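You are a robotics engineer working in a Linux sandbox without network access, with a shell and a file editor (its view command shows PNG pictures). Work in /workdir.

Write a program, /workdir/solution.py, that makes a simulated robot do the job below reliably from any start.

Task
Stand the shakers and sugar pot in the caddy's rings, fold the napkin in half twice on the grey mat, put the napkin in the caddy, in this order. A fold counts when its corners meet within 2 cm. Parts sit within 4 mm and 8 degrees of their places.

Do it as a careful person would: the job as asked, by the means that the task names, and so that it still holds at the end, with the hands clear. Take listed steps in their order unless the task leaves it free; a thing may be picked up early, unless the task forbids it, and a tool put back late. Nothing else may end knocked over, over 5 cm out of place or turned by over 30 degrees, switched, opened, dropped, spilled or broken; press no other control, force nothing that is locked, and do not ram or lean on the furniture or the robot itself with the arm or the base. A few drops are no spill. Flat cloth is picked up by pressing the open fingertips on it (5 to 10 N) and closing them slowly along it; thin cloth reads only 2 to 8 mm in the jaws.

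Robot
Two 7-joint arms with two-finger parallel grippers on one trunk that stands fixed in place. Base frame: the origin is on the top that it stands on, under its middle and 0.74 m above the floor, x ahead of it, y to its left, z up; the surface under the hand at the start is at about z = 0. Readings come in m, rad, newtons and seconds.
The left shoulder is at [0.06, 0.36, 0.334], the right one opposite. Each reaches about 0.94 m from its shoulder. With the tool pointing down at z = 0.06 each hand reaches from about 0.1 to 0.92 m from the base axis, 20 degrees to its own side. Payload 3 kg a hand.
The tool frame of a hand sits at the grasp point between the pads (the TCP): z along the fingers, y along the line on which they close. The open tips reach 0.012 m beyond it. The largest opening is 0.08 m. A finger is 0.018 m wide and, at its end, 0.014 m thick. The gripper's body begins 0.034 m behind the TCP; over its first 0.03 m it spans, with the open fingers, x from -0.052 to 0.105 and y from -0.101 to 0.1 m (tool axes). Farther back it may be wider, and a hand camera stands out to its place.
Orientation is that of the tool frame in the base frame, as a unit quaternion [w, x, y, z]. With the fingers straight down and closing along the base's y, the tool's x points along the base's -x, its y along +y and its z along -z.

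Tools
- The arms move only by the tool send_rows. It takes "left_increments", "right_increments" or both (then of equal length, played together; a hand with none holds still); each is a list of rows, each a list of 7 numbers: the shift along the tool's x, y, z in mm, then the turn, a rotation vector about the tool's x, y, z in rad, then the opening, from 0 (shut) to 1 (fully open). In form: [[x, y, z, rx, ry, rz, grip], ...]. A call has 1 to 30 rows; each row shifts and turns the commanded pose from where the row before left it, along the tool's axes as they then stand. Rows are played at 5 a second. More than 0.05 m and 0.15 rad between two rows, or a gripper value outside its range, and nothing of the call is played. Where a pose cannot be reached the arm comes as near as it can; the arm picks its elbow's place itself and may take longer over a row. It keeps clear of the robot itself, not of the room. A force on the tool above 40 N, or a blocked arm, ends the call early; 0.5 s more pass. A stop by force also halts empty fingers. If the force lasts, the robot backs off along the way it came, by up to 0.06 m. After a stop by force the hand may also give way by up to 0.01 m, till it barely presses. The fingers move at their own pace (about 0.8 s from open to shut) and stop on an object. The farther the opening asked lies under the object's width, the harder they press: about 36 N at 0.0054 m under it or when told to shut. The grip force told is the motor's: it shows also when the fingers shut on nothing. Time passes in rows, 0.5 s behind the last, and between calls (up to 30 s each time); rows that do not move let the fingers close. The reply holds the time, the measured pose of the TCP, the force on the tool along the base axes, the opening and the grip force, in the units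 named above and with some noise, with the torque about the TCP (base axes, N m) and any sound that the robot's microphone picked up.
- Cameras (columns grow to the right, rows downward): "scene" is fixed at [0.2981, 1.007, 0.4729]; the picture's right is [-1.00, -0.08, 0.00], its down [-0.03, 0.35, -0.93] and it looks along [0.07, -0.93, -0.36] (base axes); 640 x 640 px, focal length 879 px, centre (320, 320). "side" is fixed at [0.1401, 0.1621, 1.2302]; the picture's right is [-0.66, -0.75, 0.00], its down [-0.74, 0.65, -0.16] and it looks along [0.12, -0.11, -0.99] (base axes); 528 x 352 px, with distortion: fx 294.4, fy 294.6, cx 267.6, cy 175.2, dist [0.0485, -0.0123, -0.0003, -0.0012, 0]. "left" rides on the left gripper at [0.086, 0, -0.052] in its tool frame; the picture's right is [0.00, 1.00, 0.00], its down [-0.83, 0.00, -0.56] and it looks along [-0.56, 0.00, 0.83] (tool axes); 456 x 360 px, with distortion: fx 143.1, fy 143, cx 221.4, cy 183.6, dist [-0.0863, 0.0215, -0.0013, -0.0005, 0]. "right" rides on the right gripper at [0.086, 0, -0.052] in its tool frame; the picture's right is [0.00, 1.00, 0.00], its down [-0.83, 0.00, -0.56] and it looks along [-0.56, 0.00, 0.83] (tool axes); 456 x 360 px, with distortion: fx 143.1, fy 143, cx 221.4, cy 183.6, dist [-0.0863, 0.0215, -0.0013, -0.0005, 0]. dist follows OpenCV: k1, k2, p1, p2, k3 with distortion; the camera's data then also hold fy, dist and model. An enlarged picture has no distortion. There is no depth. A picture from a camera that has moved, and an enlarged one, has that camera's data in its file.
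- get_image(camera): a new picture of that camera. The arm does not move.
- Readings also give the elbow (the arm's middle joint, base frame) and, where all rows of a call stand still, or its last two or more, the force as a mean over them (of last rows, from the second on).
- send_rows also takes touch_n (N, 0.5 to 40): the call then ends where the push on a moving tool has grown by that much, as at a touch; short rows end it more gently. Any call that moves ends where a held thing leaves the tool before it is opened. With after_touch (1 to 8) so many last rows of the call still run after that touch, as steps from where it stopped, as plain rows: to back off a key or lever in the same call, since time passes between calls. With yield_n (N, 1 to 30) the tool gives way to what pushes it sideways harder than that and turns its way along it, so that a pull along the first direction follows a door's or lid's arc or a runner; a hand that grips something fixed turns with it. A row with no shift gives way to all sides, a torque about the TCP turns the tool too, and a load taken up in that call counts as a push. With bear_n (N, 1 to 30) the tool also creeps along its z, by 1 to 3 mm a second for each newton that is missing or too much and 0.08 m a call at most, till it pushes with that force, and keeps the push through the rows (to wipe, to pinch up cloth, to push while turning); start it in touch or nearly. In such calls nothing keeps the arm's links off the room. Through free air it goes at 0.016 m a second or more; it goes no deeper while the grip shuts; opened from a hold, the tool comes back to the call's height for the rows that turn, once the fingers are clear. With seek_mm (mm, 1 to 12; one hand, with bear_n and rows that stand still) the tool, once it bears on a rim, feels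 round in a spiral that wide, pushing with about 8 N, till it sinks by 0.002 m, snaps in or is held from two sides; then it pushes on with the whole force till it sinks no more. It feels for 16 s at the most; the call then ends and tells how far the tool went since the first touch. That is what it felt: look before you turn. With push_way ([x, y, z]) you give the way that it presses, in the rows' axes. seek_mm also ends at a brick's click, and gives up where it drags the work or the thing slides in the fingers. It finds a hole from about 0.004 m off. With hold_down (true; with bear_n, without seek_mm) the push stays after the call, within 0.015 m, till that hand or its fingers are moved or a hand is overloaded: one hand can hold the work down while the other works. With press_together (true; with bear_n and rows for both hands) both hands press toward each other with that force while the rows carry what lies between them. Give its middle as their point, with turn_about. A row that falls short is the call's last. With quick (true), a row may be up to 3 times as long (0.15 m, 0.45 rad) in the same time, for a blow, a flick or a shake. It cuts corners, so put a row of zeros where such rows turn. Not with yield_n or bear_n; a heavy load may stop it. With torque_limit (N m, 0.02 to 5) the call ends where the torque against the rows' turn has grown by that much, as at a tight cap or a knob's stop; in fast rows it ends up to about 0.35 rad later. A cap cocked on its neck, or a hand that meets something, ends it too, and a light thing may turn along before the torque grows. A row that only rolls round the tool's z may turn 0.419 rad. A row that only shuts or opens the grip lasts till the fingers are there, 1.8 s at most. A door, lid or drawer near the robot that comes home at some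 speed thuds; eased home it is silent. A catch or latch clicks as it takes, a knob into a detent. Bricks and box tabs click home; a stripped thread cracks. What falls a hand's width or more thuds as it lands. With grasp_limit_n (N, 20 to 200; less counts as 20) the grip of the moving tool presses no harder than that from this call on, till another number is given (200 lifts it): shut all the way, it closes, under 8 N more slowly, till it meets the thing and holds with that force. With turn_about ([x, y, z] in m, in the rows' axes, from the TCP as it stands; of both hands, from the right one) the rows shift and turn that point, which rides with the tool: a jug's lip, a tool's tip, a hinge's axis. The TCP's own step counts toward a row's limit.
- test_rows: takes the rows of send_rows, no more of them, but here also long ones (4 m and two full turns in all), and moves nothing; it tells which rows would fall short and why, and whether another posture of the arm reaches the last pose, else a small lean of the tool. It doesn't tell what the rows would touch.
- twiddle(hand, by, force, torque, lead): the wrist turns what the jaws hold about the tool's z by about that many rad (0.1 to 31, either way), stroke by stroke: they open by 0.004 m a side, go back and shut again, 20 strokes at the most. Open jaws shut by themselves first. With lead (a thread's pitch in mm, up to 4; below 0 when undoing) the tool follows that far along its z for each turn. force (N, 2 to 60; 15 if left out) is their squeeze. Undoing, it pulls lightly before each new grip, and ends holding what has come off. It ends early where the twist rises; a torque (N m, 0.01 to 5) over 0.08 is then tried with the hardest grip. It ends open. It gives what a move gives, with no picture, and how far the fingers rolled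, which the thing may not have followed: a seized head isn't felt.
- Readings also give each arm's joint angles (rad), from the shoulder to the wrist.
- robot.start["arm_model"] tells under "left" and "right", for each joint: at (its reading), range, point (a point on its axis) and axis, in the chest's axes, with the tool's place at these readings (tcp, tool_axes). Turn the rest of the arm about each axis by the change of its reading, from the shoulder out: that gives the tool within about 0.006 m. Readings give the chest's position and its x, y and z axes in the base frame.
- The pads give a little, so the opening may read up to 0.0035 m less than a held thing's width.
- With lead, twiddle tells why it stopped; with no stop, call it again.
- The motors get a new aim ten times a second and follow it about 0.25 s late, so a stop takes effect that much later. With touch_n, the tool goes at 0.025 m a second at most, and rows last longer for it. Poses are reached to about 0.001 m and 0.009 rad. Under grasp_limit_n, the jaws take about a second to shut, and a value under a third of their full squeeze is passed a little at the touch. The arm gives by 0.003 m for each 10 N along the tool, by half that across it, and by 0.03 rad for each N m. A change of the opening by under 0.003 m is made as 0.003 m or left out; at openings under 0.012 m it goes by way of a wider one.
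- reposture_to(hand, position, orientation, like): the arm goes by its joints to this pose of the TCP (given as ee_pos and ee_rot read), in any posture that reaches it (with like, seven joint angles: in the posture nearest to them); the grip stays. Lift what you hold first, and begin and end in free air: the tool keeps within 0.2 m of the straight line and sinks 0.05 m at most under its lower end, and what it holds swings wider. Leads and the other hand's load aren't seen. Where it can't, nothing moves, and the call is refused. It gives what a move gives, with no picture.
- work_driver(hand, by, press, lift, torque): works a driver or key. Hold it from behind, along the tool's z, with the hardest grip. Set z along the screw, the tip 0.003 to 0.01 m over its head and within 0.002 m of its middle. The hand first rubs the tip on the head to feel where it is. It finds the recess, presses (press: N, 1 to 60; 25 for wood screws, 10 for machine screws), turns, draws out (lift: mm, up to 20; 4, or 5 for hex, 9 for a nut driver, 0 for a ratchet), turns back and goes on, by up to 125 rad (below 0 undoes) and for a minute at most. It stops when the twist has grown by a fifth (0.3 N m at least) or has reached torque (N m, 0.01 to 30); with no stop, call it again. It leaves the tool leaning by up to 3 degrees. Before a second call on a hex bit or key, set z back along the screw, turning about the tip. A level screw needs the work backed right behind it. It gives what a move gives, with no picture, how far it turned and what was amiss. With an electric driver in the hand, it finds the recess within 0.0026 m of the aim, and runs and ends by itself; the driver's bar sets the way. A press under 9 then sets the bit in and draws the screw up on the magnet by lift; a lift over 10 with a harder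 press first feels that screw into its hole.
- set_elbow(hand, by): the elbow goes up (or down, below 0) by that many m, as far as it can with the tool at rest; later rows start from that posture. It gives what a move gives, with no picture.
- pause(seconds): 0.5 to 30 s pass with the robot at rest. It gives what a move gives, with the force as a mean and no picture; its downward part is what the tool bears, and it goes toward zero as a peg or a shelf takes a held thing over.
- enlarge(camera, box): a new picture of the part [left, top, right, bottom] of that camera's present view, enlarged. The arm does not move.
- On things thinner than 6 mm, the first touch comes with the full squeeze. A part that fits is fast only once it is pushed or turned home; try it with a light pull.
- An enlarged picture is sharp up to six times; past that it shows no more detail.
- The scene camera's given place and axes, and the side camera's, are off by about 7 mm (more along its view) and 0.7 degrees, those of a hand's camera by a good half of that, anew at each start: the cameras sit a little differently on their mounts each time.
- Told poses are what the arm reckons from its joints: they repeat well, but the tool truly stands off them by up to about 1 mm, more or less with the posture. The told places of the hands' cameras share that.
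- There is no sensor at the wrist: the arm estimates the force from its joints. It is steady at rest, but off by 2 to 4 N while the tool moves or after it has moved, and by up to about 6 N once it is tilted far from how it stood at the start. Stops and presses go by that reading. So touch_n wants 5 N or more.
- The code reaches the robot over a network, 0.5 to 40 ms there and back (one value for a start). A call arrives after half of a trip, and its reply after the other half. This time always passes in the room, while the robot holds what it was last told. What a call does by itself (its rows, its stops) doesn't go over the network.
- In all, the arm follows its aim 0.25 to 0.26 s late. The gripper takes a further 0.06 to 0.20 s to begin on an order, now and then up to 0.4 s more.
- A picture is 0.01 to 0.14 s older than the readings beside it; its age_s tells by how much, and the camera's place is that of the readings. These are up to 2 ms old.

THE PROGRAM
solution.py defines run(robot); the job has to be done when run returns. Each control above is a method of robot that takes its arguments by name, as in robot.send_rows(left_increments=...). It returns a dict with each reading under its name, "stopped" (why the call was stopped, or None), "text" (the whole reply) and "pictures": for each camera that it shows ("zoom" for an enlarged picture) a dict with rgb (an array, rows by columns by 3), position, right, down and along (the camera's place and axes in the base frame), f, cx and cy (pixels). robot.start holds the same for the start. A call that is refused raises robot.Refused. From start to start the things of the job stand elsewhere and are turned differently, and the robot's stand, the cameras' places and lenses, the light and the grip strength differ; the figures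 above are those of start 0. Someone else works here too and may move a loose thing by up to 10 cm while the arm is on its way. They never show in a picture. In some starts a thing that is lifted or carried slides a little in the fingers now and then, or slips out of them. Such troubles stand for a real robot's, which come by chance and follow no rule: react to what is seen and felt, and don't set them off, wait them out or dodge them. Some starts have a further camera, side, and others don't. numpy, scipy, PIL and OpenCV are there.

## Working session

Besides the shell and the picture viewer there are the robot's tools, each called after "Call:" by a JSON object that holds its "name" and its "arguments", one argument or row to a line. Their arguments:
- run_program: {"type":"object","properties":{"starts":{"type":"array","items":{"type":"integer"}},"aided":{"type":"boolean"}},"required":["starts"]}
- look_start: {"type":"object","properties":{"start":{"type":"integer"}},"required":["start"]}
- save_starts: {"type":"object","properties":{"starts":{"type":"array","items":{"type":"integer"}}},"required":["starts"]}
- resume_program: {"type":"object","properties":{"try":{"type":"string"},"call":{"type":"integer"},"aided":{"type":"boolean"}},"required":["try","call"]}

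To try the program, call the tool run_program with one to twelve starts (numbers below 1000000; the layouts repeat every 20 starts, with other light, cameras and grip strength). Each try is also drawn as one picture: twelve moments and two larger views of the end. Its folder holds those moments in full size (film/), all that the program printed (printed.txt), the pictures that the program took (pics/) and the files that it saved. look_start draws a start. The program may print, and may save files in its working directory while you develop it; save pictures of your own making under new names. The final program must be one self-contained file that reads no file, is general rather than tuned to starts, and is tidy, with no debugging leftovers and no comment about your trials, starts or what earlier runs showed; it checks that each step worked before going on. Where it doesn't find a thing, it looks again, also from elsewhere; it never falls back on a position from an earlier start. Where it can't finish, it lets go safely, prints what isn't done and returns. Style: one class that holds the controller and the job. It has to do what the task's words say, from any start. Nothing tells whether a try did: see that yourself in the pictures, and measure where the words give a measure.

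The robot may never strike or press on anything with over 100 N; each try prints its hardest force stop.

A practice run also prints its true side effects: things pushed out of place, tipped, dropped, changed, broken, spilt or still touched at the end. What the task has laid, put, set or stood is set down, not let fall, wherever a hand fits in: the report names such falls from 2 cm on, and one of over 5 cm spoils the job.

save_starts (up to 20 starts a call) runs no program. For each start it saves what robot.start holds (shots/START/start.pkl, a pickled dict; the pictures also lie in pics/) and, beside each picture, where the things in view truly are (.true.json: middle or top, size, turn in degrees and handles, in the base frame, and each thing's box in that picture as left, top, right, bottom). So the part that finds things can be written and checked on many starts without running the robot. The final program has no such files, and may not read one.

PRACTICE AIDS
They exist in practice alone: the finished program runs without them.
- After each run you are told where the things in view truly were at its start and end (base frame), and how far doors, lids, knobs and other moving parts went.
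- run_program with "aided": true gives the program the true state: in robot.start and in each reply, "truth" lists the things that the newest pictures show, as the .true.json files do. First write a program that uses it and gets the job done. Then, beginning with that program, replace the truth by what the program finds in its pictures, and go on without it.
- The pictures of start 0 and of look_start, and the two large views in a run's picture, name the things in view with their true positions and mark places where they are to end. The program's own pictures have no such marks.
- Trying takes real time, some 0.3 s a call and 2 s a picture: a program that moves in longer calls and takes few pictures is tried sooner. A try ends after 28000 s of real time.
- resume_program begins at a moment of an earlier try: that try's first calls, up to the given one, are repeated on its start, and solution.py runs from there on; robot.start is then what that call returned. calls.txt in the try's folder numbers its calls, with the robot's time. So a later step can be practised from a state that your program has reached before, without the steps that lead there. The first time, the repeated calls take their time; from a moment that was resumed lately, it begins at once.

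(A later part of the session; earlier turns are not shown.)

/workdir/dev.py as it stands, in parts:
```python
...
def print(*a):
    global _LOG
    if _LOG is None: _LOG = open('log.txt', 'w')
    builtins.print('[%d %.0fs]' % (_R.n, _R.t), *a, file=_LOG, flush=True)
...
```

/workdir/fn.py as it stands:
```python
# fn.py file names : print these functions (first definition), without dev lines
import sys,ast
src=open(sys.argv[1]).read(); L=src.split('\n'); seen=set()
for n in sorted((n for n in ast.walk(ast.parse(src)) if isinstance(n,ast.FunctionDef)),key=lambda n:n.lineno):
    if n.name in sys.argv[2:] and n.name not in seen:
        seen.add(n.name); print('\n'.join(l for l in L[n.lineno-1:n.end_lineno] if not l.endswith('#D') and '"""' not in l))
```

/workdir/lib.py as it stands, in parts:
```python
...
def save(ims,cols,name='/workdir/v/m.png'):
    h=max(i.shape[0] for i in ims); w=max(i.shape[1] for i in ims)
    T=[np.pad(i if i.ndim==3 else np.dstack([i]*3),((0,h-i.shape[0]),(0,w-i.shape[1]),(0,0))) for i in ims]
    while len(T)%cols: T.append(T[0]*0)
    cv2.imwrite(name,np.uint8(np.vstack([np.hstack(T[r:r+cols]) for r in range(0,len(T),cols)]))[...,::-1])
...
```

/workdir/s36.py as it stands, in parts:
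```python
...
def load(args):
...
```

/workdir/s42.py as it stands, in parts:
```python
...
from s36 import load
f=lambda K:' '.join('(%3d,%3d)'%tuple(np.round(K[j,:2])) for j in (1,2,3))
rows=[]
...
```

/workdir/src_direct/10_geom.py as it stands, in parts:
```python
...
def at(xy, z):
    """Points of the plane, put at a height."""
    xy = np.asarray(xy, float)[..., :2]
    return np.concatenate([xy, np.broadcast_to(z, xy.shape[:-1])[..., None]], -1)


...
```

```bash
cd /workdir; cat src/05_const.py; python3 fn.py src/40_napkin.py spine_grip top_corner outer_corner far_edge_grips back_to_back over_edge; cat s47.py; python3 s47.py 150
```

```text
OTHER = {"left": "right", "right": "left"}
FULL_OPENING, CLEAR_HEIGHT, STEEP = 0.08, 0.15, 0.9
WRIST_MIDDLE, WRIST_RANGE = {"left": -0.785, "right": 0.785}, 2.7
SURVEY_POSES = (("right", (0.27, 0.24), (0.09, -0.28)), ("right", (0.27, 0.24), (0.05, -0.08)),
                ("left", (0.27, 0.24), (0.15, 0.23)), ("right", (0.3, -0.15), (0.12, -0.15)),
                ("left", (0.45, 0.2), (0.0, 0.12)), ("right", (0.4, -0.15), (0.03, 0.15)))

# The caddy's shape in its own frame: origin in the tray's middle, rings toward -x.
TRAY_HALF, TRAY_WALL, CADDY_FLOOR, CADDY_TOP = 0.1155, 0.004, 0.005, 0.026
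RING_WALL = 0.0027
RINGS = (("shaker", (-0.147, -0.0777), 0.019), ("sugar pot", (-0.147, 0.0), 0.026),
         ("shaker", (-0.147, 0.0777), 0.019))

# Outline and rims (radius, height) of each thing, and where its colour speaks for or against it (the same, weight).
THINGS = {
    "shaker": {"radius": 0.017, "hold": 0.049, "rims": ((0.0158, 0.0555),),
               "outline": ((0.0165, 0.0), (0.017, 0.05), (0.0158, 0.0655), (0.012, 0.07), (0.007, 0.073)),
               "bands": ((0.017, 0.036, 0.33), (0.017, 0.041, 0.33), (0.017, 0.046, 0.33), (0.047, 0.036, -1.0),
                         (0.008, 0.065, -1.0))},
    "sugar pot": {"radius": 0.024, "hold": 0.046, "rims": ((0.022, 0.049), (0.022, 0.053)),
                  "outline": ((0.0235, 0.0), (0.024, 0.045), (0.022, 0.053)),
                  "bands": ((0.024, 0.012, 0.3), (0.024, 0.03, 0.4), (0.024, 0.039, -0.5), (0.024, 0.046, 0.7),
                            (0.054, 0.016, -1.0), (0.008, 0.065, -1.0))},
}
THING_TOP = 0.073
# Where, from a ring's middle, a thing is lowered until it goes in.
FEELING_ROUND = [radius * np.array([np.cos(angle), np.sin(angle)]) for radius, count in ((0, 1), (0.003, 6), (0.0057, 10))
                 for angle in np.arange(count) * 2 * np.pi / count]
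ANY_YAW = (None, *np.arange(24) * np.pi / 12)
Thing = namedtuple("Thing", "kind place yaw floor")
Corner = namedtuple("Corner", "point inward merit index")
NAPKIN = 0.335
# A grip: where the inner fingertip stands, the level direction from the outer tip to it, the direction along the edge
# away from the corner, how far that place is from the edge (flap) and from the corner (margin), and the tips' gap.
Grip = namedtuple("Grip", "place inward along rotation flap margin gap")
MARGIN, FLAP, RUN_UP, STROKE = 0.02, 0.035, 0.021, 0.074
SLIDE_MARGIN, FOLD_MARGIN, DOUBLE_MARGINS, DOUBLE_FLAP = 0.025, 0.04, (0.022, 0.031), 0.036
SPINE_FLAP, SPINE_SHIFT = 0.047, 0.025
# The tool's height with its fingertips on the bare mat.
TIP_HEIGHT, TIP_THICKNESS = 0.012, 0.014
# To pinch so many layers: how much lower the tool aims, and how much higher the inner fingertip is than the outer.
PINCHES = {1: (0.0015, 0.0008), 2: (0.001, 0.0016), 4: (0.003, 0.0008)}
# A layer of the cloth, lying loose and under a fingertip.
LAYER, SQUASHED = 0.002, 0.0008
# For each fold, the arc on which the held edge comes down: how far short of its place, and how high.
LANDINGS = (((0.115, 0.1), (0.085, 0.07), (0.058, 0.043), (0.036, 0.026), (0.026, 0.022), (0.016, 0.019),
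             (0.007, 0.015), (0.001, 0.01)),
            ((0.07, 0.112), (0.046, 0.082), (0.028, 0.047), (0.019, 0.026), (0.016, 0.022), (0.008, 0.019),
             (0.004, 0.015), (0.001, 0.01)))
# The way of the held edge before the second fold: how far back from the farthest place, and how high.
RAISING = ((0.0, 0.19), (0.02, 0.125), (0.04, 0.115))
# For each fold, how much farther and inward the hands go, for the cloth that the pinch and the fold take up.
ALLOWANCES = ({"left": (0.018, -0.007), "right": (0.008, 0.003)}, {"left": (0.011, -0.001), "right": (0.008, 0.001)})
# To lay the hanging napkin out: how far in from the mat's left edge the hands are, how high, and their lean.
UNFURL = ((0.0, 0.35, 0.35), (0.03, 0.315, 0.35), (0.11, 0.27, 0.35), (0.24, 0.12, 0.15))
# The way of the held edge before the first fold: how far back from the lane's end, and how high.
DRAPE = ((0.27, 0.125), (0.305, 0.125), (0.26, 0.125), (0.235, 0.12))
# The way of the folded napkin's closed edge into the tray: how far short of its place, and how high.
TRAIL = 0.045
OVER_RIM = ((0.17, 0.075), (0.06, 0.075), (0.03, 0.055), (0.003, 0.025), (0.0, 0.012), (0.0, CADDY_FLOOR + 0.004))
# In the tray: where the top corner belongs, from the outermost one, and how near and how far right the fingers may press.
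TOP_INSET, NUDGE_BOUNDS = np.array([0.008, 0.007]), np.array([-0.068, -0.093])
ROUNDS, TURNS, NUDGES = 16, 3, 4
def outer_corner(outline):
    depth = outline.sum(1)
    return outline[depth < depth.min() + 0.013].min(0)
def top_corner(view, frame, outer):
    grid = floor_grid(outer - 0.008, outer + 0.07, 0.0005)
    pixels = project(view, at(in_frame(frame, grid), CADDY_FLOOR + 0.011))
    shade = cv2.GaussianBlur(np.nan_to_num(sample(log_colour(view, 0.8)[..., :2].mean(2), pixels)), (0, 0), 1.0)
    lines = [np.float32(cv2.line(np.zeros((29, 41), np.uint8), (0, 14), (40, end), 1)) / 41 for end in range(0, 29, 2)]

    def edge(image):
        rise = np.clip(np.gradient(image, axis=0) / 0.04, -0.5, 1.0)
        return np.max([cv2.filter2D(rise, -1, line, anchor=(0, 14)) for line in lines], 0).clip(0)

    near, right = edge(shade), edge(shade.T).T
    within = ndimage.maximum_filter(np.maximum(near, right), 40, origin=-20)[10:110, 10:110]
    score = np.sqrt(near * right)[:100, :100] - 0.5 * within
    return grid[np.unravel_index(np.argmax(score), score.shape)] if score.max() > 0.15 else None
def back_to_back(grips):
    pitch = np.interp(length(grips["right"].place - grips["left"].place), (0.1, 0.16), (0.36, 0.2))
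    return {hand: grip._replace(rotation=pointing_down(heading(grip.along), -pitch - more))
            for (hand, grip), more in zip(grips.items(), (0.02, -0.02))}
def far_edge_grips(corners):
    left = corners[1] + corners[3] - corners[0]
    ends = (left + (corners[2] - left) * [0.4, 1.0], corners[1])
    along = unit(ends[1] - ends[0])
    inward = -left_of(along)
    return back_to_back({hand: Grip(end + way * margin * along + DOUBLE_FLAP * inward, inward, way * along, None,
                                    DOUBLE_FLAP, margin, DOUBLE_FLAP + RUN_UP)
                         for hand, end, way, margin in zip(HANDS, ends, (1, -1), DOUBLE_MARGINS)})
def spine_grip(corners):
    along = unit(corners[2] - corners[3])
    return Grip(corners[2:].mean(0) + SPINE_SHIFT * along - SPINE_FLAP * left_of(along), -left_of(along), along,
                pointing_down(heading(along)), SPINE_FLAP, NAPKIN / 4, min(SPINE_FLAP + RUN_UP, FULL_OPENING))
def over_edge(grips, ends):
    along, (left, right) = unit(ends[1] - ends[0]), grips.values()
    span = min(length(right.place - left.place), length(ends[1] - ends[0]) - left.margin - right.margin)
    middle = np.mean(ends, 0) + (left.margin - right.margin) / 2 * along
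    return {hand: grip._replace(place=middle + way * span / 2 * along + grip.flap * left_of(along),
                                inward=-left_of(along), along=-way * along,
                                rotation=Rotation.from_euler("z", heading(-way * along) - heading(grip.along)) * grip.rotation)
            for (hand, grip), way in zip(grips.items(), (-1, 1))}
# s47.py runs: transfer shift of B,C,D rel. A per variant
import sys,re,ast,numpy as np
from s36 import load
for run in sys.argv[1:]:
    G={}
    for d,V,K1,K2,K3,E,L in load([run]):
        tags=[t for t,_ in E]
        if 'before' not in tags or np.abs(K2-K2[0]).max()>45: continue
        b=tags.index('before'); K=[K for t,K in E[b:] if t in('seen2','tray0','x')]
        if not K: continue
        D=(K[0]-K[0][0])-(K2-K2[0])
        if np.abs(D).max()<45: G.setdefault(V,[]).append(np.r_[D[1:,:2].ravel(),(K2[1]-K2[0])[:2]])
    for V,g in sorted(G.items()): g=np.array(g); print(run,V,len(g),'mean',g.mean(0).round().astype(int),'sd',g.std(0).round().astype(int),'By',g[:,1].astype(int))
150 0 12 mean [-2  4 -4  6 -2  7  2  6] sd [2 1 4 7 6 6 1 2] By [4 4 2 3 4 2 3 4 3 6 2 5]
```

```bash
cd /workdir; grep -n "aim4\|held\|before\|laid\|w pinch\|tray\|seen2" runs/150_start91/log.txt | cut -c1-220 | tail -22; echo; grep -n "aim4\|held\|before\|laid\|w pinch\|tray\|seen2" runs/150_start88/log.txt | cut -c1-220 | tail -14; cat s51.py
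```

```text
27:[46 90s] K laid [[270, -349, 3], [289, -42, 1], [621, -43, 1], [611, -348, 5]] open 0.93 top 0.018 gaps [308, 305, 341, 332, 466, 444]
40:[59 116s] w pinch [0.0022, 0.0022]
42:[60 116s] K held [[276, -372, 13], [300, -61, 13], [614, -64, 12], [612, -373, 13]] open 0.9 top 0.025 gaps [312, 309, 336, 314, 457, 441]
49:[66 124s] K laid [[244, -297, 13], [254, -250, 9], [575, -233, 3], [581, -269, 13]] open 0.47 top 0.022 gaps [48, 38, 338, 322, 337, 328]
61:[86 175s] w pinch [0.009, 0.0029]
63:[87 175s] K held [[254, -296, 11], [259, -293, 10], [559, -266, 29], [553, -260, 21]] open 0.45 top 0.037 gaps [6, 12, 301, 302, 307, 296]
67:[92 185s] K laid [[401, -295, 10], [406, -291, 8], [448, -293, 23], [447, -285, 18]] open 0.25 top 0.035 gaps [7, 9, 48, 45, 49, 43]
71:[104 216s] K seen2 [[404, -294, 1], [408, -289, 2], [395, -292, 4], [414, -293, 9]] open 0.27 top 0.021 gaps [6, 20, 13, 13, 10, 10]
72:[104 216s] tray [ 0.4866 -0.2128 -0.0428  0.1776  0.173 ] 0.4281329946004344 0.2562875069405304
75:[109 226s] aim4 [[1.0, 5.0], [4.0, -13.0], [1.0, 2.0], [-2.0, 1.0]]
77:[111 232s] w pinch [0.0025]
80:[112 232s] K held [[409, -304, 1], [414, -298, 2], [401, -301, 6], [430, -301, 11]] open 0.23 top 0.042 gaps [8, 29, 23, 14, 10, 19]
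81:[114 236s] K before [[495, -192, 4], [499, -185, 4], [487, -186, 9], [516, -185, 14]] open 0.22 top 0.075 gaps [8, 29, 24, 13, 11, 20]
82:[117 243s] K laid [[523, 14, 27], [524, 22, 10], [508, 24, 11], [535, 30, 16]] open 0.24 top 0.04 gaps [19, 28, 23, 16, 24, 15]
84:[122 256s] K seen2 [[523, 14, 27], [524, 22, 9], [508, 24, 11], [533, 30, 16]] open 0.26 top 0.039 gaps [20, 26, 22, 16, 24, 14]
85:[122 256s] tray [0.5764 0.1139 0.1257 0.1744 0.1791] 0.10173890367994602 0.24770898483246478
89:[126 260s] K tray0 [[523, 14, 27], [524, 22, 9], [508, 24, 11], [533, 30, 16]] open 0.26 top 0.039 gaps [20, 26, 22, 16, 24, 14]
95:[132 276s] K tray1 [[523, 14, 26], [524, 22, 9], [508, 24, 10], [539, 30, 15]] open 0.26 top 0.039 gaps [19, 32, 25, 16, 24, 18]
101:[138 291s] K tray2 [[523, 14, 26], [524, 22, 9], [509, 24, 10], [545, 31, 15]] open 0.26 top 0.039 gaps [19, 37, 30, 15, 23, 24]
107:[144 305s] K tray3 [[523, 14, 26], [524, 22, 9], [509, 24, 9], [553, 33, 14]] open 0.26 top 0.039 gaps [19, 45, 37, 15, 24, 31]
111:[148 320s] K seen2 [[523, 14, 26], [524, 22, 9], [509, 24, 9], [560, 34, 13]] open 0.26 top 0.039 gaps [19, 52, 44, 15, 24, 38]
112:[148 320s] tray [0.5766 0.1136 0.1832 0.1728 0.1808] 0.10244733062188549 0.24796304173541842

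67:[93 188s] K laid [[420, -294, 6], [422, -287, 4], [456, -289, 18], [455, -282, 13]] open 0.25 top 0.032 gaps [8, 9, 38, 37, 38, 35]
71:[105 217s] K seen2 [[422, -292, 1], [424, -284, 2], [414, -289, 4], [429, -288, 12]] open 0.27 top 0.026 gaps [8, 17, 14, 11, 9, 12]
72:[105 217s] tray [ 0.4949 -0.2033  0.076   0.1747  0.1765] 0.41439902593060957 0.25447202374220845
75:[110 227s] aim4 [[0.0, -1.0], [11.0, -12.0], [15.0, 1.0], [0.0, 1.0]]
77:[112 233s] w pinch [0.0029]
80:[113 233s] K held [[427, -298, 1], [429, -291, 2], [420, -297, 3], [438, -295, 12]] open 0.24 top 0.047 gaps [7, 20, 16, 11, 7, 14]
81:[115 236s] K before [[484, -174, 1], [487, -167, 2], [478, -172, 8], [495, -172, 11]] open 0.22 top 0.08 gaps [8, 17, 15, 12, 9, 13]
82:[118 244s] K laid [[501, 34, 10], [503, 47, 7], [493, 41, 11], [512, 45, 17]] open 0.24 top 0.046 gaps [13, 20, 17, 12, 11, 14]
84:[123 257s] K seen2 [[501, 34, 9], [503, 46, 7], [493, 41, 11], [511, 44, 16]] open 0.26 top 0.038 gaps [12, 19, 16, 12, 11, 12]
85:[123 257s] tray [0.5747 0.127  0.068  0.1732 0.1762] 0.0914653112323988 0.24683038077199293
89:[127 261s] K tray0 [[501, 34, 9], [503, 46, 7], [493, 41, 11], [511, 44, 16]] open 0.26 top 0.038 gaps [12, 19, 16, 12, 11, 12]
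95:[133 276s] K tray1 [[501, 33, 8], [502, 46, 7], [489, 42, 9], [501, 45, 12]] open 0.26 top 0.038 gaps [13, 13, 13, 14, 15, 5]
98:[135 278s] K seen2 [[501, 33, 8], [502, 46, 7], [489, 42, 9], [501, 45, 12]] open 0.26 top 0.038 gaps [13, 13, 13, 14, 15, 5]
99:[135 278s] tray [0.5732 0.126  0.05   0.1755 0.1763] 0.09162073173476412 0.24732703524653862
from lib import *
import re
# s51.py cols size tag back runs: pictures just before the first line with the tag
cols,size,tag,back=int(sys.argv[1]),int(sys.argv[2]),sys.argv[3],sys.argv[4]; ims=[]
for a in sys.argv[5:]:
  for run in sorted(glob.glob('/workdir/runs/'+a)):
    L=open(run+'/log.txt').read().split('\n'); i=[k for k,l in enumerate(L) if tag in l][0]
    for b in back.split(','):
      l=[l for l in L[:i] if '   pic ' in l][-int(b)]
      n=int(re.match(r'\[(\d+)',l).group(1)); im=pickle.load(open(run+'/p%03d.pkl'%n,'rb'))['rgb']
      im=cv2.resize(np.uint8(im),None,fx=size/im.shape[1],fy=size/im.shape[1],interpolation=cv2.INTER_AREA); cv2.putText(im,run.split('start')[1]+':%d'%n,(3,14),0,.5,(255,0,0)); ims.append(im)
save(ims,cols)
```

```bash
cd /workdir; cat e.py; python3 fn.py dev.py begin skip_things | head -60
```

```text
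@guarded
def run(robot):
    job = begin(robot); print('VAR', 0)
    skip_things(job); job.serve_napkin()
def begin(robot, state=None):
    P = Proxy(robot)
    if state:
        st = pickle.load(open(state + '/state.pkl', 'rb')); P.start = pickle.load(open(state + '/start.pkl', 'rb'))
    job = CaddyJob(P); P.job = job
    if state:
        job.__dict__.update(st); job.reading = P.pause(seconds=0.5)
        job.opening = {h: (job.width(h) if job.width(h) > 0.008 else 0.0) for h in HANDS}
    pickle.dump({k: v for k, v in P.start.items()}, open('start.pkl', 'wb'))
    return job
def skip_things(job):
    job.find_workplace(); job.locate_caddy(); job.filled = {0, 1, 2}
```

```bash
cd /workdir; python3 s51.py 4 400 'K tray0' 2,1 150_start91 150_start95 150_start97 150_start99
```

```text
(no output)
```

View /workdir/v/m.png

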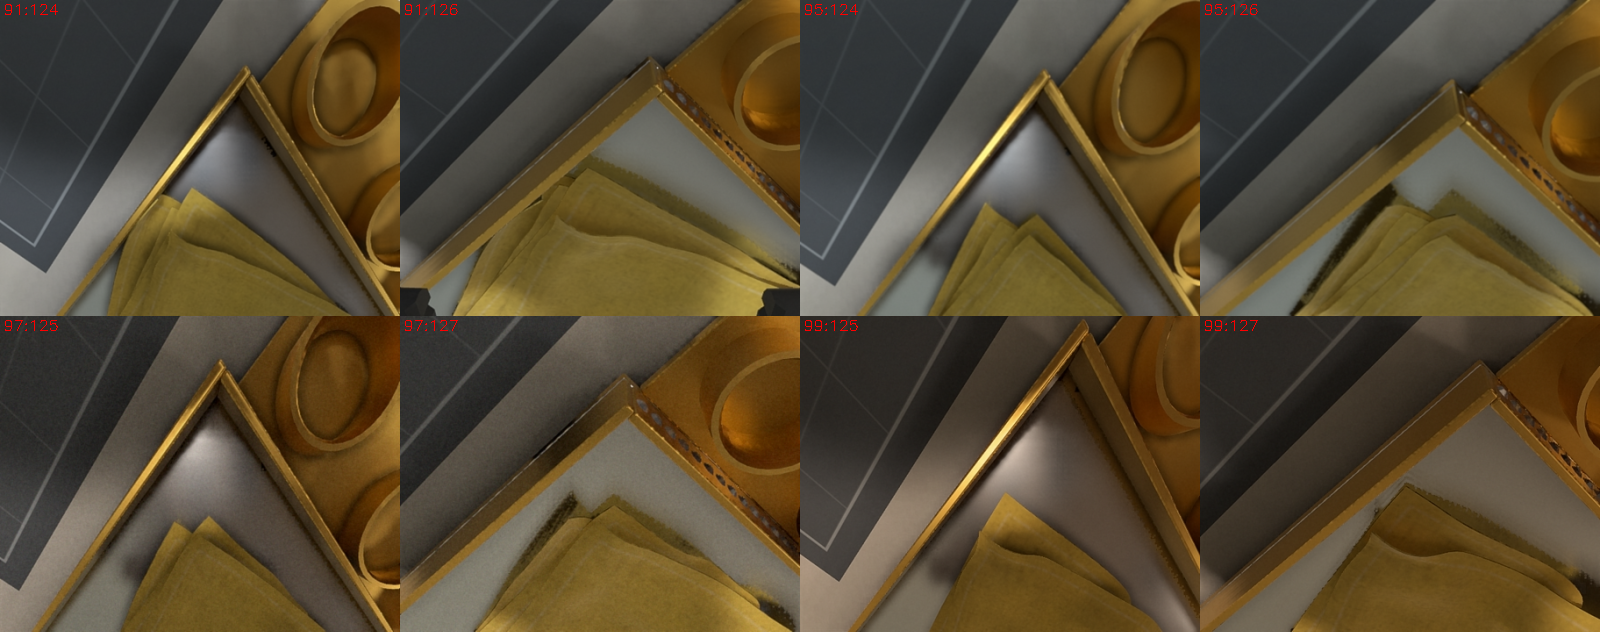

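```bash
cd /workdir; cat s36.py | head -30; cat > s52.py <<'E'
# s52.py runs: transfer phases
import sys,re,numpy as np
from s36 import load
for run in sys.argv[1:]:
    for d,V,K1,K2,K3,E,L in load([run]):
        tags=[t for t,_ in E]
        if 'before' not in tags: continue
        b=tags.index('before')
        i=[k for k,l in enumerate(L) if 'K before' in l][0]
        w=[l for l in L[:i] if 'w pinch' in l][-1].split('[')[-1][:-1]
        box=[re.findall(r'-?\d\.\d*',l.split('tray')[1].split(']')[0]) for l in L if re.search(r'\] tray \[',l)]
        f=lambda K:''.join('(%3d,%3d)'%tuple(x) for x in ((K-K[0])-(K2-K2[0]))[1:,:2])
        try: print(d[-9:].replace('start',''),V,'%.1f'%(float(w)*1000),'held',f(E[b-1][1]),'bef',f(E[b][1]),'end',f(E[b+2][1]),'A',E[b+2][1][0].astype(int),'yaw',box[0][2][:5],box[1][2][:5],'c',box[1][0][:5],box[1][1][:5])
        except Exception as e: print(d,e)
E
python3 s52.py 150
```

```text
# s36.py runs: edge lengths after fold 1 against the x offsets after fold 2 and in the tray
import sys,glob,re,ast,numpy as np
def load(args):
  for d in sorted(sum([glob.glob(f'/workdir/runs/{a}_*') for a in args],[]),key=lambda d:(d[:17],int(d.split('start')[1]))):
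    try: L=open(d+'/log.txt').read().split('\n')
    except: continue
    E=[];tcp=None;V=''
    for l in L:
        m=re.search(r'K (\w+) (\[\[.*\]\])',l)
        if m: E.append((m.group(1),np.array(ast.literal_eval(m.group(2)),float),tcp))
        elif '] tcp ' in l: tcp=np.array(ast.literal_eval(l.split('tcp ')[1]))*1000
        elif '] VAR' in l: V=l.split('VAR')[1].strip()
    tags=[e[0] for e in E]
    if 'seen2' not in tags or 'seen1' not in tags: continue
    i=tags.index('seen2'); j=max(k for k in range(i) if tags[k]=='seen1'); h=max(k for k in range(j) if tags[k]=='held'); K,T=E[h][1:]
    B=np.argmin(np.linalg.norm(K-T[0],axis=1)); C=np.argmin(np.linalg.norm(K-T[1],axis=1)); A,D=sorted(set(range(4))-{B,C},key=lambda k:E[j][1][k,0])[:2]
    o=[A,B,C,D]; last=max(k for k in range(len(E)) if tags[k]=='seen2')
    yield d,V,E[j][1][o],E[i][1][o],(E[last][1][o] if last>i else None),[(t,K[o]) for t,K,_ in E],L
if __name__=='__main__':
  R=[]
  for d,V,K1,K2,K3,E,L in load([a for a in sys.argv[1:] if a[0]!='-']):
    if K3 is None or np.abs(K2-K2[0]).max()>45: continue
    n=np.linalg.norm; s=lambda K:(K[1]-K[0]+K[2]-K[3])[0]
    r=[n((K1[3]-K1[0])[:2]),n((K1[2]-K1[1])[:2]),(K1[1]-K1[0])[0],(K1[2]-K1[3])[0],(K2[1]-K2[0])[0],(K2[2]-K2[3])[0],s(K2),s(K3)]; R.append(r)
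    if '-q' not in sys.argv: print(d[14:],V,np.round(r).astype(int))
  R=np.array(R); print('AD BC B-A1 C-D1 B-A2 C-D2 sum2 sum3\n',R.mean(0).round(1),'\n',R.std(0).round(1),len(R))
  x=R[:,1]-R[:,0]; print('BC-AD',x.mean().round(1),x.std().round(1),'fit sum2',np.polyfit(x,R[:,6],1).round(2),np.corrcoef(x,R[:,6])[0,1].round(2),'fit sum3',np.polyfit(x,R[:,7],1).round(2),np.corrcoef(x,R[:,7])[0,1].round(2))
0_88 0 2.9 held (  0, -1)(  1, -2)(  4, -1) bef (  1, -1)(  2, -1)(  4, -2) end (  0,  4)(  0,  4)(  3,  6) A [501  34   9] yaw 0.076 0.068 c 0.574 0.127
0_89 0 4.4 held ( -1,  0)(  1,  0)(  2, -1) bef (  1,  0)(  1,  1)(  2, -2) end ( -1,  4)( -3,  7)(  0,  7) A [510  36   8] yaw 0.067 0.156 c 0.574 0.130
0_90 0 4.1 held (  0, -1)(  1, -1)(  3, -2) bef (  0, -1)(  1,  0)(  2, -2) end ( -3,  2)( -5,  3)( -2,  4) A [506  37   8] yaw 0.013 0.094 c 0.576 0.131
0_91 0 2.5 held (  1,  1)(  1,  1)( 11,  2) bef (  0,  2)(  1,  4)( 11,  6) end ( -3,  3)( -6,  8)(  0, 15) A [523  14  27] yaw -0.04 0.125 c 0.576 0.113
0_92 0 3.1 held ( -1,  0)(  0,  0)(  4,  1) bef (  0,  0)(  1,  0)(  4,  0) end ( -5,  4)( -9,  7)( -7,  7) A [506  34  11] yaw 0.008 0.084 c 0.576 0.130
0_93 0 3.2 held (  1, -1)(  1, -4)(  3,  1) bef (  0, -1)( -1, -5)(  1,  2) end ( -4,  2)( -7, -3)( -9,  4) A [469 -21  16] yaw -0.11 0.086 c 0.528 0.07
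0_94 0 3.4 held (  1, -1)(  1,  3)(  3,  2) bef (  2, -1)(  2,  3)(  4,  1) end ( -2,  3)( -6, 11)( -4,  9) A [497  40  12] yaw 0.084 -0.00 c 0.571 0.128
0_95 0 3.1 held (  1,  0)(  2,  1)(  3,  1) bef (  2,  1)(  1, 10)(  2,  8) end (  0,  4)(-10, 21)(-12, 21) A [509  25  17] yaw 0.045 0.174 c 0.568 0.126
0_96 0 3.4 held (  1,  0)(  2, -1)(  4, -3) bef (  2, -1)(  3, -1)(  5, -4) end (  0,  3)(  3,  5)(  6,  1) A [488  45   9] yaw 0.048 -0.00 c 0.570 0.132
0_97 0 2.9 held ( -1,  0)(  1,  0)(  1,  0) bef (  2,  0)(  1,  2)(  2, -1) end ( -4,  6)( -7, 12)( -8,  9) A [513  33  15] yaw 0.136 0.210 c 0.570 0.131
0_98 0 3.6 held (  1, -1)(  1, -1)(  4, -3) bef (  1, -1)(  1, -1)(  3, -4) end ( -1,  2)(  1,  0)(  6,  1) A [507  37   6] yaw 0.068 0.133 c 0.580 0.128
0_99 0 3.9 held (  1,  0)(  2, -4)(  2, -2) bef (  0,  1)(  1, -3)(  1, -1) end ( -1,  5)(  4, -7)(  5, -3) A [532  32   6] yaw 0.011 0.195 c 0.582 0.126
```

```bash
cd /workdir; for s in 99 88 90; do grep -n "K seen1\|K aimed\|K held\|K mid\|K laid\|K let\|K smoothed\|w at\|w pinch\|w aim\|K seen2" runs/150_start$s/log.txt | awk '/K seen1/{f=1} f' | head -11 | cut -c1-150; echo; done
```

```text
51:[81 170s] K seen1 [[250, -299, 10], [254, -296, 10], [583, -273, 14], [582, -269, 9]] open 0.51 top 0.019 gaps [5, 6, 333, 330, 334, 329]
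58:[85 175s] K aimed [[250, -299, 10], [254, -296, 10], [583, -273, 14], [582, -269, 9]] open 0.51 top 0.019 gaps [5, 6, 333, 330, 334, 329]
59:[85 175s] w aim [ 584. -118.] [ 585. -268.]
61:[87 181s] w pinch [0.009, 0.0027]
63:[88 181s] K held [[251, -297, 10], [254, -295, 10], [558, -268, 32], [552, -262, 21]] open 0.47 top 0.036 gaps [4, 14, 303, 306, 309, 300]
65:[90 186s] K mid [[412, -293, 10], [416, -291, 10], [560, -272, 132], [563, -262, 124]] open 0.29 top 0.139 gaps [4, 13, 192, 190, 193, 188]
66:[90 186s] w at [ 417. -139.] [ 418. -289.]
67:[93 191s] K laid [[405, -293, 3], [407, -289, 4], [455, -288, 29], [449, -282, 19]] open 0.24 top 0.034 gaps [5, 13, 48, 54, 57, 45]
68:[95 192s] K let [[404, -294, 1], [407, -290, 2], [380, -288, 2], [406, -283, 15]] open 0.27 top 0.028 gaps [5, 29, 18, 27, 25, 15]
69:[98 199s] K smoothed [[409, -296, 1], [411, -292, 2], [385, -295, 1], [406, -293, 12]] open 0.28 top 0.022 gaps [5, 24, 12, 26, 24, 11]
71:[105 219s] K seen2 [[411, -294, 1], [413, -290, 2], [387, -293, 1], [407, -294, 10]] open 0.29 top 0.022 gaps [5, 22, 10, 26, 24, 11]

51:[81 167s] K seen1 [[248, -299, 11], [252, -295, 8], [581, -272, 13], [581, -267, 7]] open 0.52 top 0.019 gaps [6, 8, 335, 330, 334, 330]
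58:[85 172s] K aimed [[248, -299, 11], [252, -295, 8], [581, -272, 13], [581, -267, 7]] open 0.52 top 0.019 gaps [6, 8, 335, 330, 334, 330]
59:[85 172s] w aim [ 583. -117.] [ 580. -267.]
61:[87 179s] w pinch [0.0083, 0.0034]
63:[88 179s] K held [[249, -298, 11], [252, -294, 8], [557, -271, 22], [553, -265, 13]] open 0.47 top 0.034 gaps [6, 12, 306, 306, 309, 302]
65:[90 183s] K mid [[417, -290, 11], [420, -286, 8], [571, -273, 123], [569, -267, 116]] open 0.29 top 0.137 gaps [6, 9, 186, 190, 191, 185]
66:[90 183s] w at [ 421. -134.] [ 418. -285.]
67:[93 188s] K laid [[420, -294, 6], [422, -287, 4], [456, -289, 18], [455, -282, 13]] open 0.25 top 0.032 gaps [8, 9, 38, 37, 38, 35]
68:[95 190s] K let [[419, -296, 1], [421, -288, 2], [411, -293, 8], [432, -287, 19]] open 0.27 top 0.029 gaps [8, 24, 24, 13, 11, 20]
69:[98 196s] K smoothed [[420, -294, 1], [422, -287, 2], [412, -292, 4], [427, -290, 13]] open 0.27 top 0.026 gaps [7, 18, 14, 11, 9, 12]
71:[105 217s] K seen2 [[422, -292, 1], [424, -284, 2], [414, -289, 4], [429, -288, 12]] open 0.27 top 0.026 gaps [8, 17, 14, 11, 9, 12]

51:[81 165s] K seen1 [[247, -297, 11], [252, -293, 9], [580, -278, 14], [579, -273, 9]] open 0.51 top 0.018 gaps [7, 7, 333, 328, 334, 328]
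58:[85 170s] K aimed [[247, -297, 11], [252, -293, 9], [580, -278, 14], [579, -273, 9]] open 0.51 top 0.018 gaps [7, 7, 333, 328, 334, 328]
59:[85 170s] w aim [ 586. -122.] [ 582. -273.]
61:[87 176s] w pinch [0.0076, 0.0032]
63:[88 176s] K held [[247, -296, 11], [252, -292, 9], [555, -278, 19], [553, -271, 12]] open 0.47 top 0.03 gaps [7, 10, 307, 303, 309, 302]
65:[90 181s] K mid [[412, -286, 11], [417, -283, 10], [567, -279, 121], [566, -272, 115]] open 0.29 top 0.135 gaps [6, 9, 186, 187, 190, 183]
66:[90 181s] w at [ 421. -131.] [ 416. -283.]
67:[93 185s] K laid [[417, -291, 4], [421, -285, 4], [454, -288, 17], [452, -281, 12]] open 0.25 top 0.028 gaps [7, 9, 37, 36, 39, 32]
68:[95 187s] K let [[415, -291, 1], [418, -285, 2], [411, -291, 10], [431, -285, 20]] open 0.27 top 0.027 gaps [7, 23, 26, 12, 10, 22]
69:[98 194s] K smoothed [[417, -291, 1], [420, -285, 2], [413, -291, 10], [425, -289, 13]] open 0.28 top 0.022 gaps [7, 13, 15, 12, 10, 13]
71:[105 214s] K seen2 [[418, -290, 1], [422, -283, 2], [414, -289, 9], [426, -288, 12]] open 0.27 top 0.022 gaps [8, 12, 14, 12, 9, 12]
```

```bash
cd /workdir; cat > s53.py <<'E'
# s53.py runs: mat state, and C against the corner seen before the landing
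import sys,re,numpy as np
from s36 import load
from scipy.spatial.distance import pdist
for run in sys.argv[1:]:
    for d,V,K1,K2,K3,E,L in load([run]):
        i=[k for k,l in enumerate(L) if 'K seen2' in l][0]
        w=[l for l in L[:i] if 'w at' in l][-1]; at=np.array(re.findall(r'-?\d+\.',w.split('w at')[1]),float)[2:]
        p=[l for l in L[:i] if 'w pinch' in l][-1].split('w pinch')[1]
        h=[K for t,K in E[:[t for t,_ in E].index('seen2')] if t=='held'][-1]
        f=lambda K:''.join('(%3d,%3d)'%tuple(x) for x in K[:,:2])
        print(d[14:].replace('start','').ljust(8),f((K2-K2[0])[1:]),'%2d'%pdist(K2).max(),'A-at',f((K2[:1,:2]-at)),'C-at %3d'%(K2[2,0]-at[0]),'z',h[2:,2].astype(int),p)
E
python3 s53.py 111 119 120 150
```

```text
111_114  (  2, 11)( -6,  4)(  8,  4) 14 A-at ( -1,-11) C-at  -7 z [22 18]  [0.0024, 0.0034]
111_115  (  4,  6)( -5,  1)( 10,  1) 15 A-at (  3, -6) C-at  -2 z [19 15]  [0.0076, 0.0035]
111_116  (  1,  8)( -5,  0)(  7,  5) 13 A-at (  3, -6) C-at  -2 z [22 15]  [0.0087, 0.003]
111_117  (  1,  8)( -7,  2)(  3,  6) 13 A-at (  6, -8) C-at  -1 z [20 13]  [0.003, 0.003]
119_0    (  2,  9)( -6,  0)(  6,  5) 15 A-at (  6, -9) C-at   0 z [22 14]  [0.0037, 0.0031]
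119_2    (  4,  6)( -5,  5)(  7,  7) 14 A-at (  3,-10) C-at  -2 z [22 14]  [0.0092, 0.0038]
119_3    (  2,  6)(-12,  0)(  4,  1) 16 A-at ( -5, -4) C-at -17 z [20 15]  [0.0034, 0.0036]
119_4    (  3,  7)( -7,  3)(  6,  7) 15 A-at (  2, -5) C-at  -5 z [19 13]  [0.0031, 0.0031]
119_5    (  2,  7)( -7, -1)(  3,  1) 13 A-at (  6, -7) C-at  -1 z [18 14]  [0.0106, 0.0035]
119_6    (  4,  6)( -4,  0)(  6,  3) 12 A-at (  2, -3) C-at  -2 z [20 13]  [0.0031, 0.0034]
119_7    (  2,  7)( -5,  0)(  3,  5) 11 A-at (  3, -5) C-at  -2 z [20 12]  [0.0086, 0.0031]
119_8    (  2,  7)( -5,  0)(  6,  3) 11 A-at (  4, -5) C-at  -1 z [20 13]  [0.0081, 0.0036]
119_9    (  3,  8)( -9,  8)(  7,  6) 17 A-at (  2, -8) C-at  -7 z [23 14]  [0.0085, 0.0034]
119_10   (  2,  8)( -6,  3)(  6, 11) 18 A-at (  3, -6) C-at  -3 z [20 14]  [0.0089, 0.0033]
119_11   (  3,  8)( -3,  5)(  8,  5) 11 A-at (  5,-13) C-at   2 z [18 14]  [0.009, 0.0036]
120_0    (  1,  6)( -8, -1)(  2,  3) 12 A-at (  4, -5) C-at  -4 z [17 13]  [0.007, 0.0037]
120_2    (  2,  6)(-23,  5)( -2,  1) 25 A-at (  0, -7) C-at -23 z [30 22]  [0.0089, 0.0035]
120_3    (  2,  9)( -4,  3)(  9,  8) 17 A-at (  2,-10) C-at  -2 z [21 13]  [0.0095, 0.0046]
120_4    (  4,  6)( -8,  3)(  8,  6) 16 A-at ( -9, -4) C-at -17 z [25 22]  [0.0085, 0.0027]
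120_5    (  3,  7)( -3,  0)( 12,  4) 17 A-at (  0, -7) C-at  -3 z [24 15]  [0.01, 0.0035]
120_6    (  2,  7)( -6,  6)(  8,  5) 15 A-at (  0, -6) C-at  -6 z [18 14]  [0.0025, 0.0042]
120_7    (  1,  8)( -8, -1)(  3,  3) 15 A-at (  3, -1) C-at  -5 z [20 11]  [0.0044, 0.0031]
120_8    (  1, 11)( -3,  3)(  6, 10) 16 A-at (  3, -7) C-at   0 z [19 14]  [0.0033, 0.0045]
120_9    (  5,  6)(-14, 17)( 12, -1) 31 A-at (  2, -2) C-at -12 z [37 29]  [0.0034, 0.0033]
120_10   (  1, 10)( -5,  1)(  5,  7) 15 A-at (  7, -7) C-at   2 z [19 12]  [0.003, 0.0033]
120_11   (  3, 10)( -4,  6)(  7,  8) 13 A-at (  1,-11) C-at  -3 z [18 13]  [0.0084, 0.0036]
120_12   (  3,  9)( -5,  3)(  6,  5) 11 A-at (  2, -8) C-at  -3 z [18 13]  [0.0101, 0.0034]
150_88   (  2,  8)( -8,  3)(  7,  4) 17 A-at (  4, -7) C-at  -4 z [22 13]  [0.0083, 0.0034]
150_89   (  3,  5)( -7, -4)(  7, -4) 14 A-at ( -6, -4) C-at -13 z [18 14]  [0.0106, 0.0036]
150_90   (  4,  7)( -4,  1)(  8,  2) 13 A-at (  2, -7) C-at  -2 z [19 12]  [0.0076, 0.0032]
150_91   (  4,  5)( -9,  2)( 10,  1) 19 A-at (-10, -3) C-at -19 z [29 21]  [0.009, 0.0029]
150_92   (  4,  7)( -2,  3)(  9,  4) 14 A-at ( -1, -9) C-at  -3 z [21 14]  [0.009, 0.0031]
150_93   (  4,  2)(-13, 18)(-13, 23) 27 A-at ( -2, -2) C-at -15 z [50 30]  [0.0067, 0.0022]
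150_94   (  1,  7)( -5,  0)(  6,  2) 11 A-at (  4, -4) C-at  -1 z [22 14]  [0.0095, 0.0033]
150_95   (  1,  8)( -5,  2)(  6,  7) 15 A-at (  3, -5) C-at  -2 z [18 14]  [0.0031, 0.0047]
150_96   (  3,  6)( -5,  2)(  5,  2) 10 A-at (  4, -7) C-at  -1 z [21 14]  [0.0076, 0.0034]
150_97   (  0, 12)( -7,  0)(  4,  4) 15 A-at (  6, -9) C-at  -1 z [19 17]  [0.0027, 0.0076]
150_98   (  2,  7)( -3, -3)(  8,  3) 14 A-at (  0, -3) C-at  -3 z [19 14]  [0.0087, 0.0036]
150_99   (  2,  4)(-24,  1)( -4,  0) 26 A-at ( -7, -5) C-at -31 z [32 21]  [0.009, 0.0027]
```

```bash
cd /workdir; python3 fn.py src/45_hand.py hand_points clearance astride waypoint pointing_down leaning; python3 fn.py src/60_ctrl.py travel look posts move attempt
```

```text
def hand_points(opening):
    def block(xs, ys, zs):
        return np.stack(np.meshgrid(xs, ys, zs), -1).reshape(-1, 3)

    across = np.linspace(-0.101, 0.101, 15)
    parts = [block((-0.009, 0.009), np.outer((-1, 1), (opening / 2, opening / 2 + thick)).ravel(), z)
             for z, thick in ((0.012, 0.014), (-0.011, 0.02), (-0.034, 0.028))]
    parts += [block((-0.02, 0.0, 0.02), across, -0.034), block((-0.032, 0.032), across, (-0.05, -0.08, -0.11)),
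              block(-0.052, (-0.02, 0.02), (-0.05, -0.085)),
              block((0.05, 0.07, 0.088, 0.105), (-0.015, 0.015), (-0.047, -0.066))]
    parts += [circle(np.zeros(2), 0.05, z, 10)[0] for z in (-0.12, -0.17, -0.22, -0.27)]
    return np.concatenate(parts)
def clearance(points, posts, fence):
    posts = np.asarray(posts, float)[:, None]
    beside = np.linalg.norm(points[:, :2] - posts[..., :2], axis=2) - posts[..., 2]
    above = np.maximum(points[:, 2] - posts[..., 4], posts[..., 3] - points[:, 2])
    return min(np.maximum(beside, above).min(), fence - points[:, 0].max())
    def move(self, paths, step=0.045, turn=0.14, **options):
        rows, places = self.rows_for(paths, step, turn)
        for first in range(0, len(next(iter(rows.values()))), 30):
            part = {hand: rows[hand][first:first + 30] for hand in paths}
            self.reading = self.robot.send_rows(**{hand + "_increments": part[hand].tolist() for hand in paths},
                                                **options)
            self.opening.update({hand: part[hand][-1, 6] * FULL_OPENING for hand in paths})
            stopped = self.reading["stopped"]
            if stopped and "as was asked" in stopped:
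                return True
            if stopped:
                raise RuntimeError(stopped)
            if any(length(self.position(hand) - places[hand][first:first + 30][-1]) > 0.012 for hand in paths):
                raise RuntimeError("an arm fell short of its aim")
        return False
    def travel(self, hand, position, rotation, opening=None, height=CLEAR_HEIGHT, step=0.045):
        up, across, *down = self.route(hand, self.pose(hand), (position, rotation), height)
        self.move({hand: [up, (*across, opening), *down]}, step)
    def attempt(self, action, *arguments, **options):
        try:
            action(*arguments, **options)
        except (RuntimeError, self.robot.Refused) as trouble:
            print(f"Trouble: {trouble}")
            return False
        return True
    def look(self, hand, centre, half, top=0.0):
        picture, position, rotation = self.lens[hand]
        points = np.array([at(centre[:2] + half * np.array([x, y]), z)
                           for x in (-1, 0, 1) for y in (-1, 0, 1) for z in (0.0, top)])
        as_at_start = position + (rotation * self.rotation(hand).inv()).apply(points - self.position(hand))
        lens = make_view(picture)
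        rays = np.clip((project(lens, as_at_start) - lens["centre"]) / lens["f"], -2, 2)
        square = (rays ** 2).sum(1, keepdims=True)
        pixels = lens["centre"] + lens["f"] * rays * (1 + picture["dist"][0] * square + picture["dist"][1] * square ** 2)
        size = np.array(picture["rgb"].shape[1::-1])
        low = np.clip(pixels.min(0), 0, size - 40)
        box = np.r_[low, np.clip(pixels.max(0), low + 40, size)]
        zoom = self.robot.enlarge(camera=hand, box=box.astype(int).tolist())["pictures"]["zoom"]
        return make_view(zoom, self.mount[hand])
```

```bash
cd /workdir; cat > s54.py <<'E'
from lib import *
import re
# s54.py runs: the right hand's aim picture before fold 2
ims=[]
for a in sys.argv[1:]:
    run='/workdir/runs/'+a.replace('_','_start'); L=open(run+'/log.txt').read().split('\n')
    i=[k for k,l in enumerate(L) if 'K seen2' in l][0]; j=[k for k in range(i) if 'K aimed' in L[k]][-1]
    l=[l for l in L[:j] if '   pic ' in l][-1]
    n=int(re.match(r'\[(\d+)',l).group(1)); im=pickle.load(open(run+'/p%03d.pkl'%n,'rb'))['rgb']
    im=cv2.resize(np.uint8(im),(400,330),interpolation=cv2.INTER_AREA); cv2.putText(im,a,(3,14),0,.5,(255,0,0)); ims.append(im)
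    print(a,L[j].split('K aimed')[1].split(' open')[0],[l.split('w aim')[1] for l in L[j:j+2] if 'w aim' in l])
save(ims,4)
E
python3 s54.py 150_99 150_91 120_2 120_9 120_4 150_88 150_90 150_94 150_96 119_4 120_3 120_10
```

```text
150_99  [[250, -299, 10], [254, -296, 10], [583, -273, 14], [582, -269, 9]] [' [ 584. -118.] [ 585. -268.]']
150_91  [[249, -296, 11], [253, -292, 9], [584, -271, 14], [581, -268, 9]] [' [ 585. -116.] [ 585. -267.]']
120_2  [[249, -300, 10], [253, -296, 9], [582, -271, 14], [580, -266, 8]] [' [ 581. -115.] [ 583. -267.]']
120_9  [[248, -300, 11], [253, -297, 10], [582, -275, 12], [581, -270, 8]] [' [ 583. -120.] [ 581. -270.]']
120_4  [[246, -302, 9], [251, -297, 8], [580, -274, 14], [578, -268, 9]] [' [ 580. -117.] [ 581. -271.]']
150_88  [[248, -299, 11], [252, -295, 8], [581, -272, 13], [581, -267, 7]] [' [ 583. -117.] [ 580. -267.]']
150_90  [[247, -297, 11], [252, -293, 9], [580, -278, 14], [579, -273, 9]] [' [ 586. -122.] [ 582. -273.]']
150_94  [[249, -300, 10], [251, -296, 8], [580, -276, 14], [579, -270, 9]] [' [ 582. -120.] [ 581. -272.]']
150_96  [[247, -300, 10], [252, -296, 8], [580, -276, 14], [579, -272, 10]] [' [ 582. -122.] [ 579. -271.]']
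119_4  [[247, -305, 10], [251, -299, 8], [578, -276, 14], [579, -269, 7]] [' [ 580. -118.] [ 580. -274.]']
120_3  [[246, -301, 13], [250, -296, 9], [579, -272, 15], [577, -266, 9]] [' [ 581. -118.] [ 580. -267.]']
120_10  [[247, -301, 11], [250, -296, 7], [578, -276, 13], [580, -268, 8]] [' [ 581. -119.] [ 581. -271.]']
```

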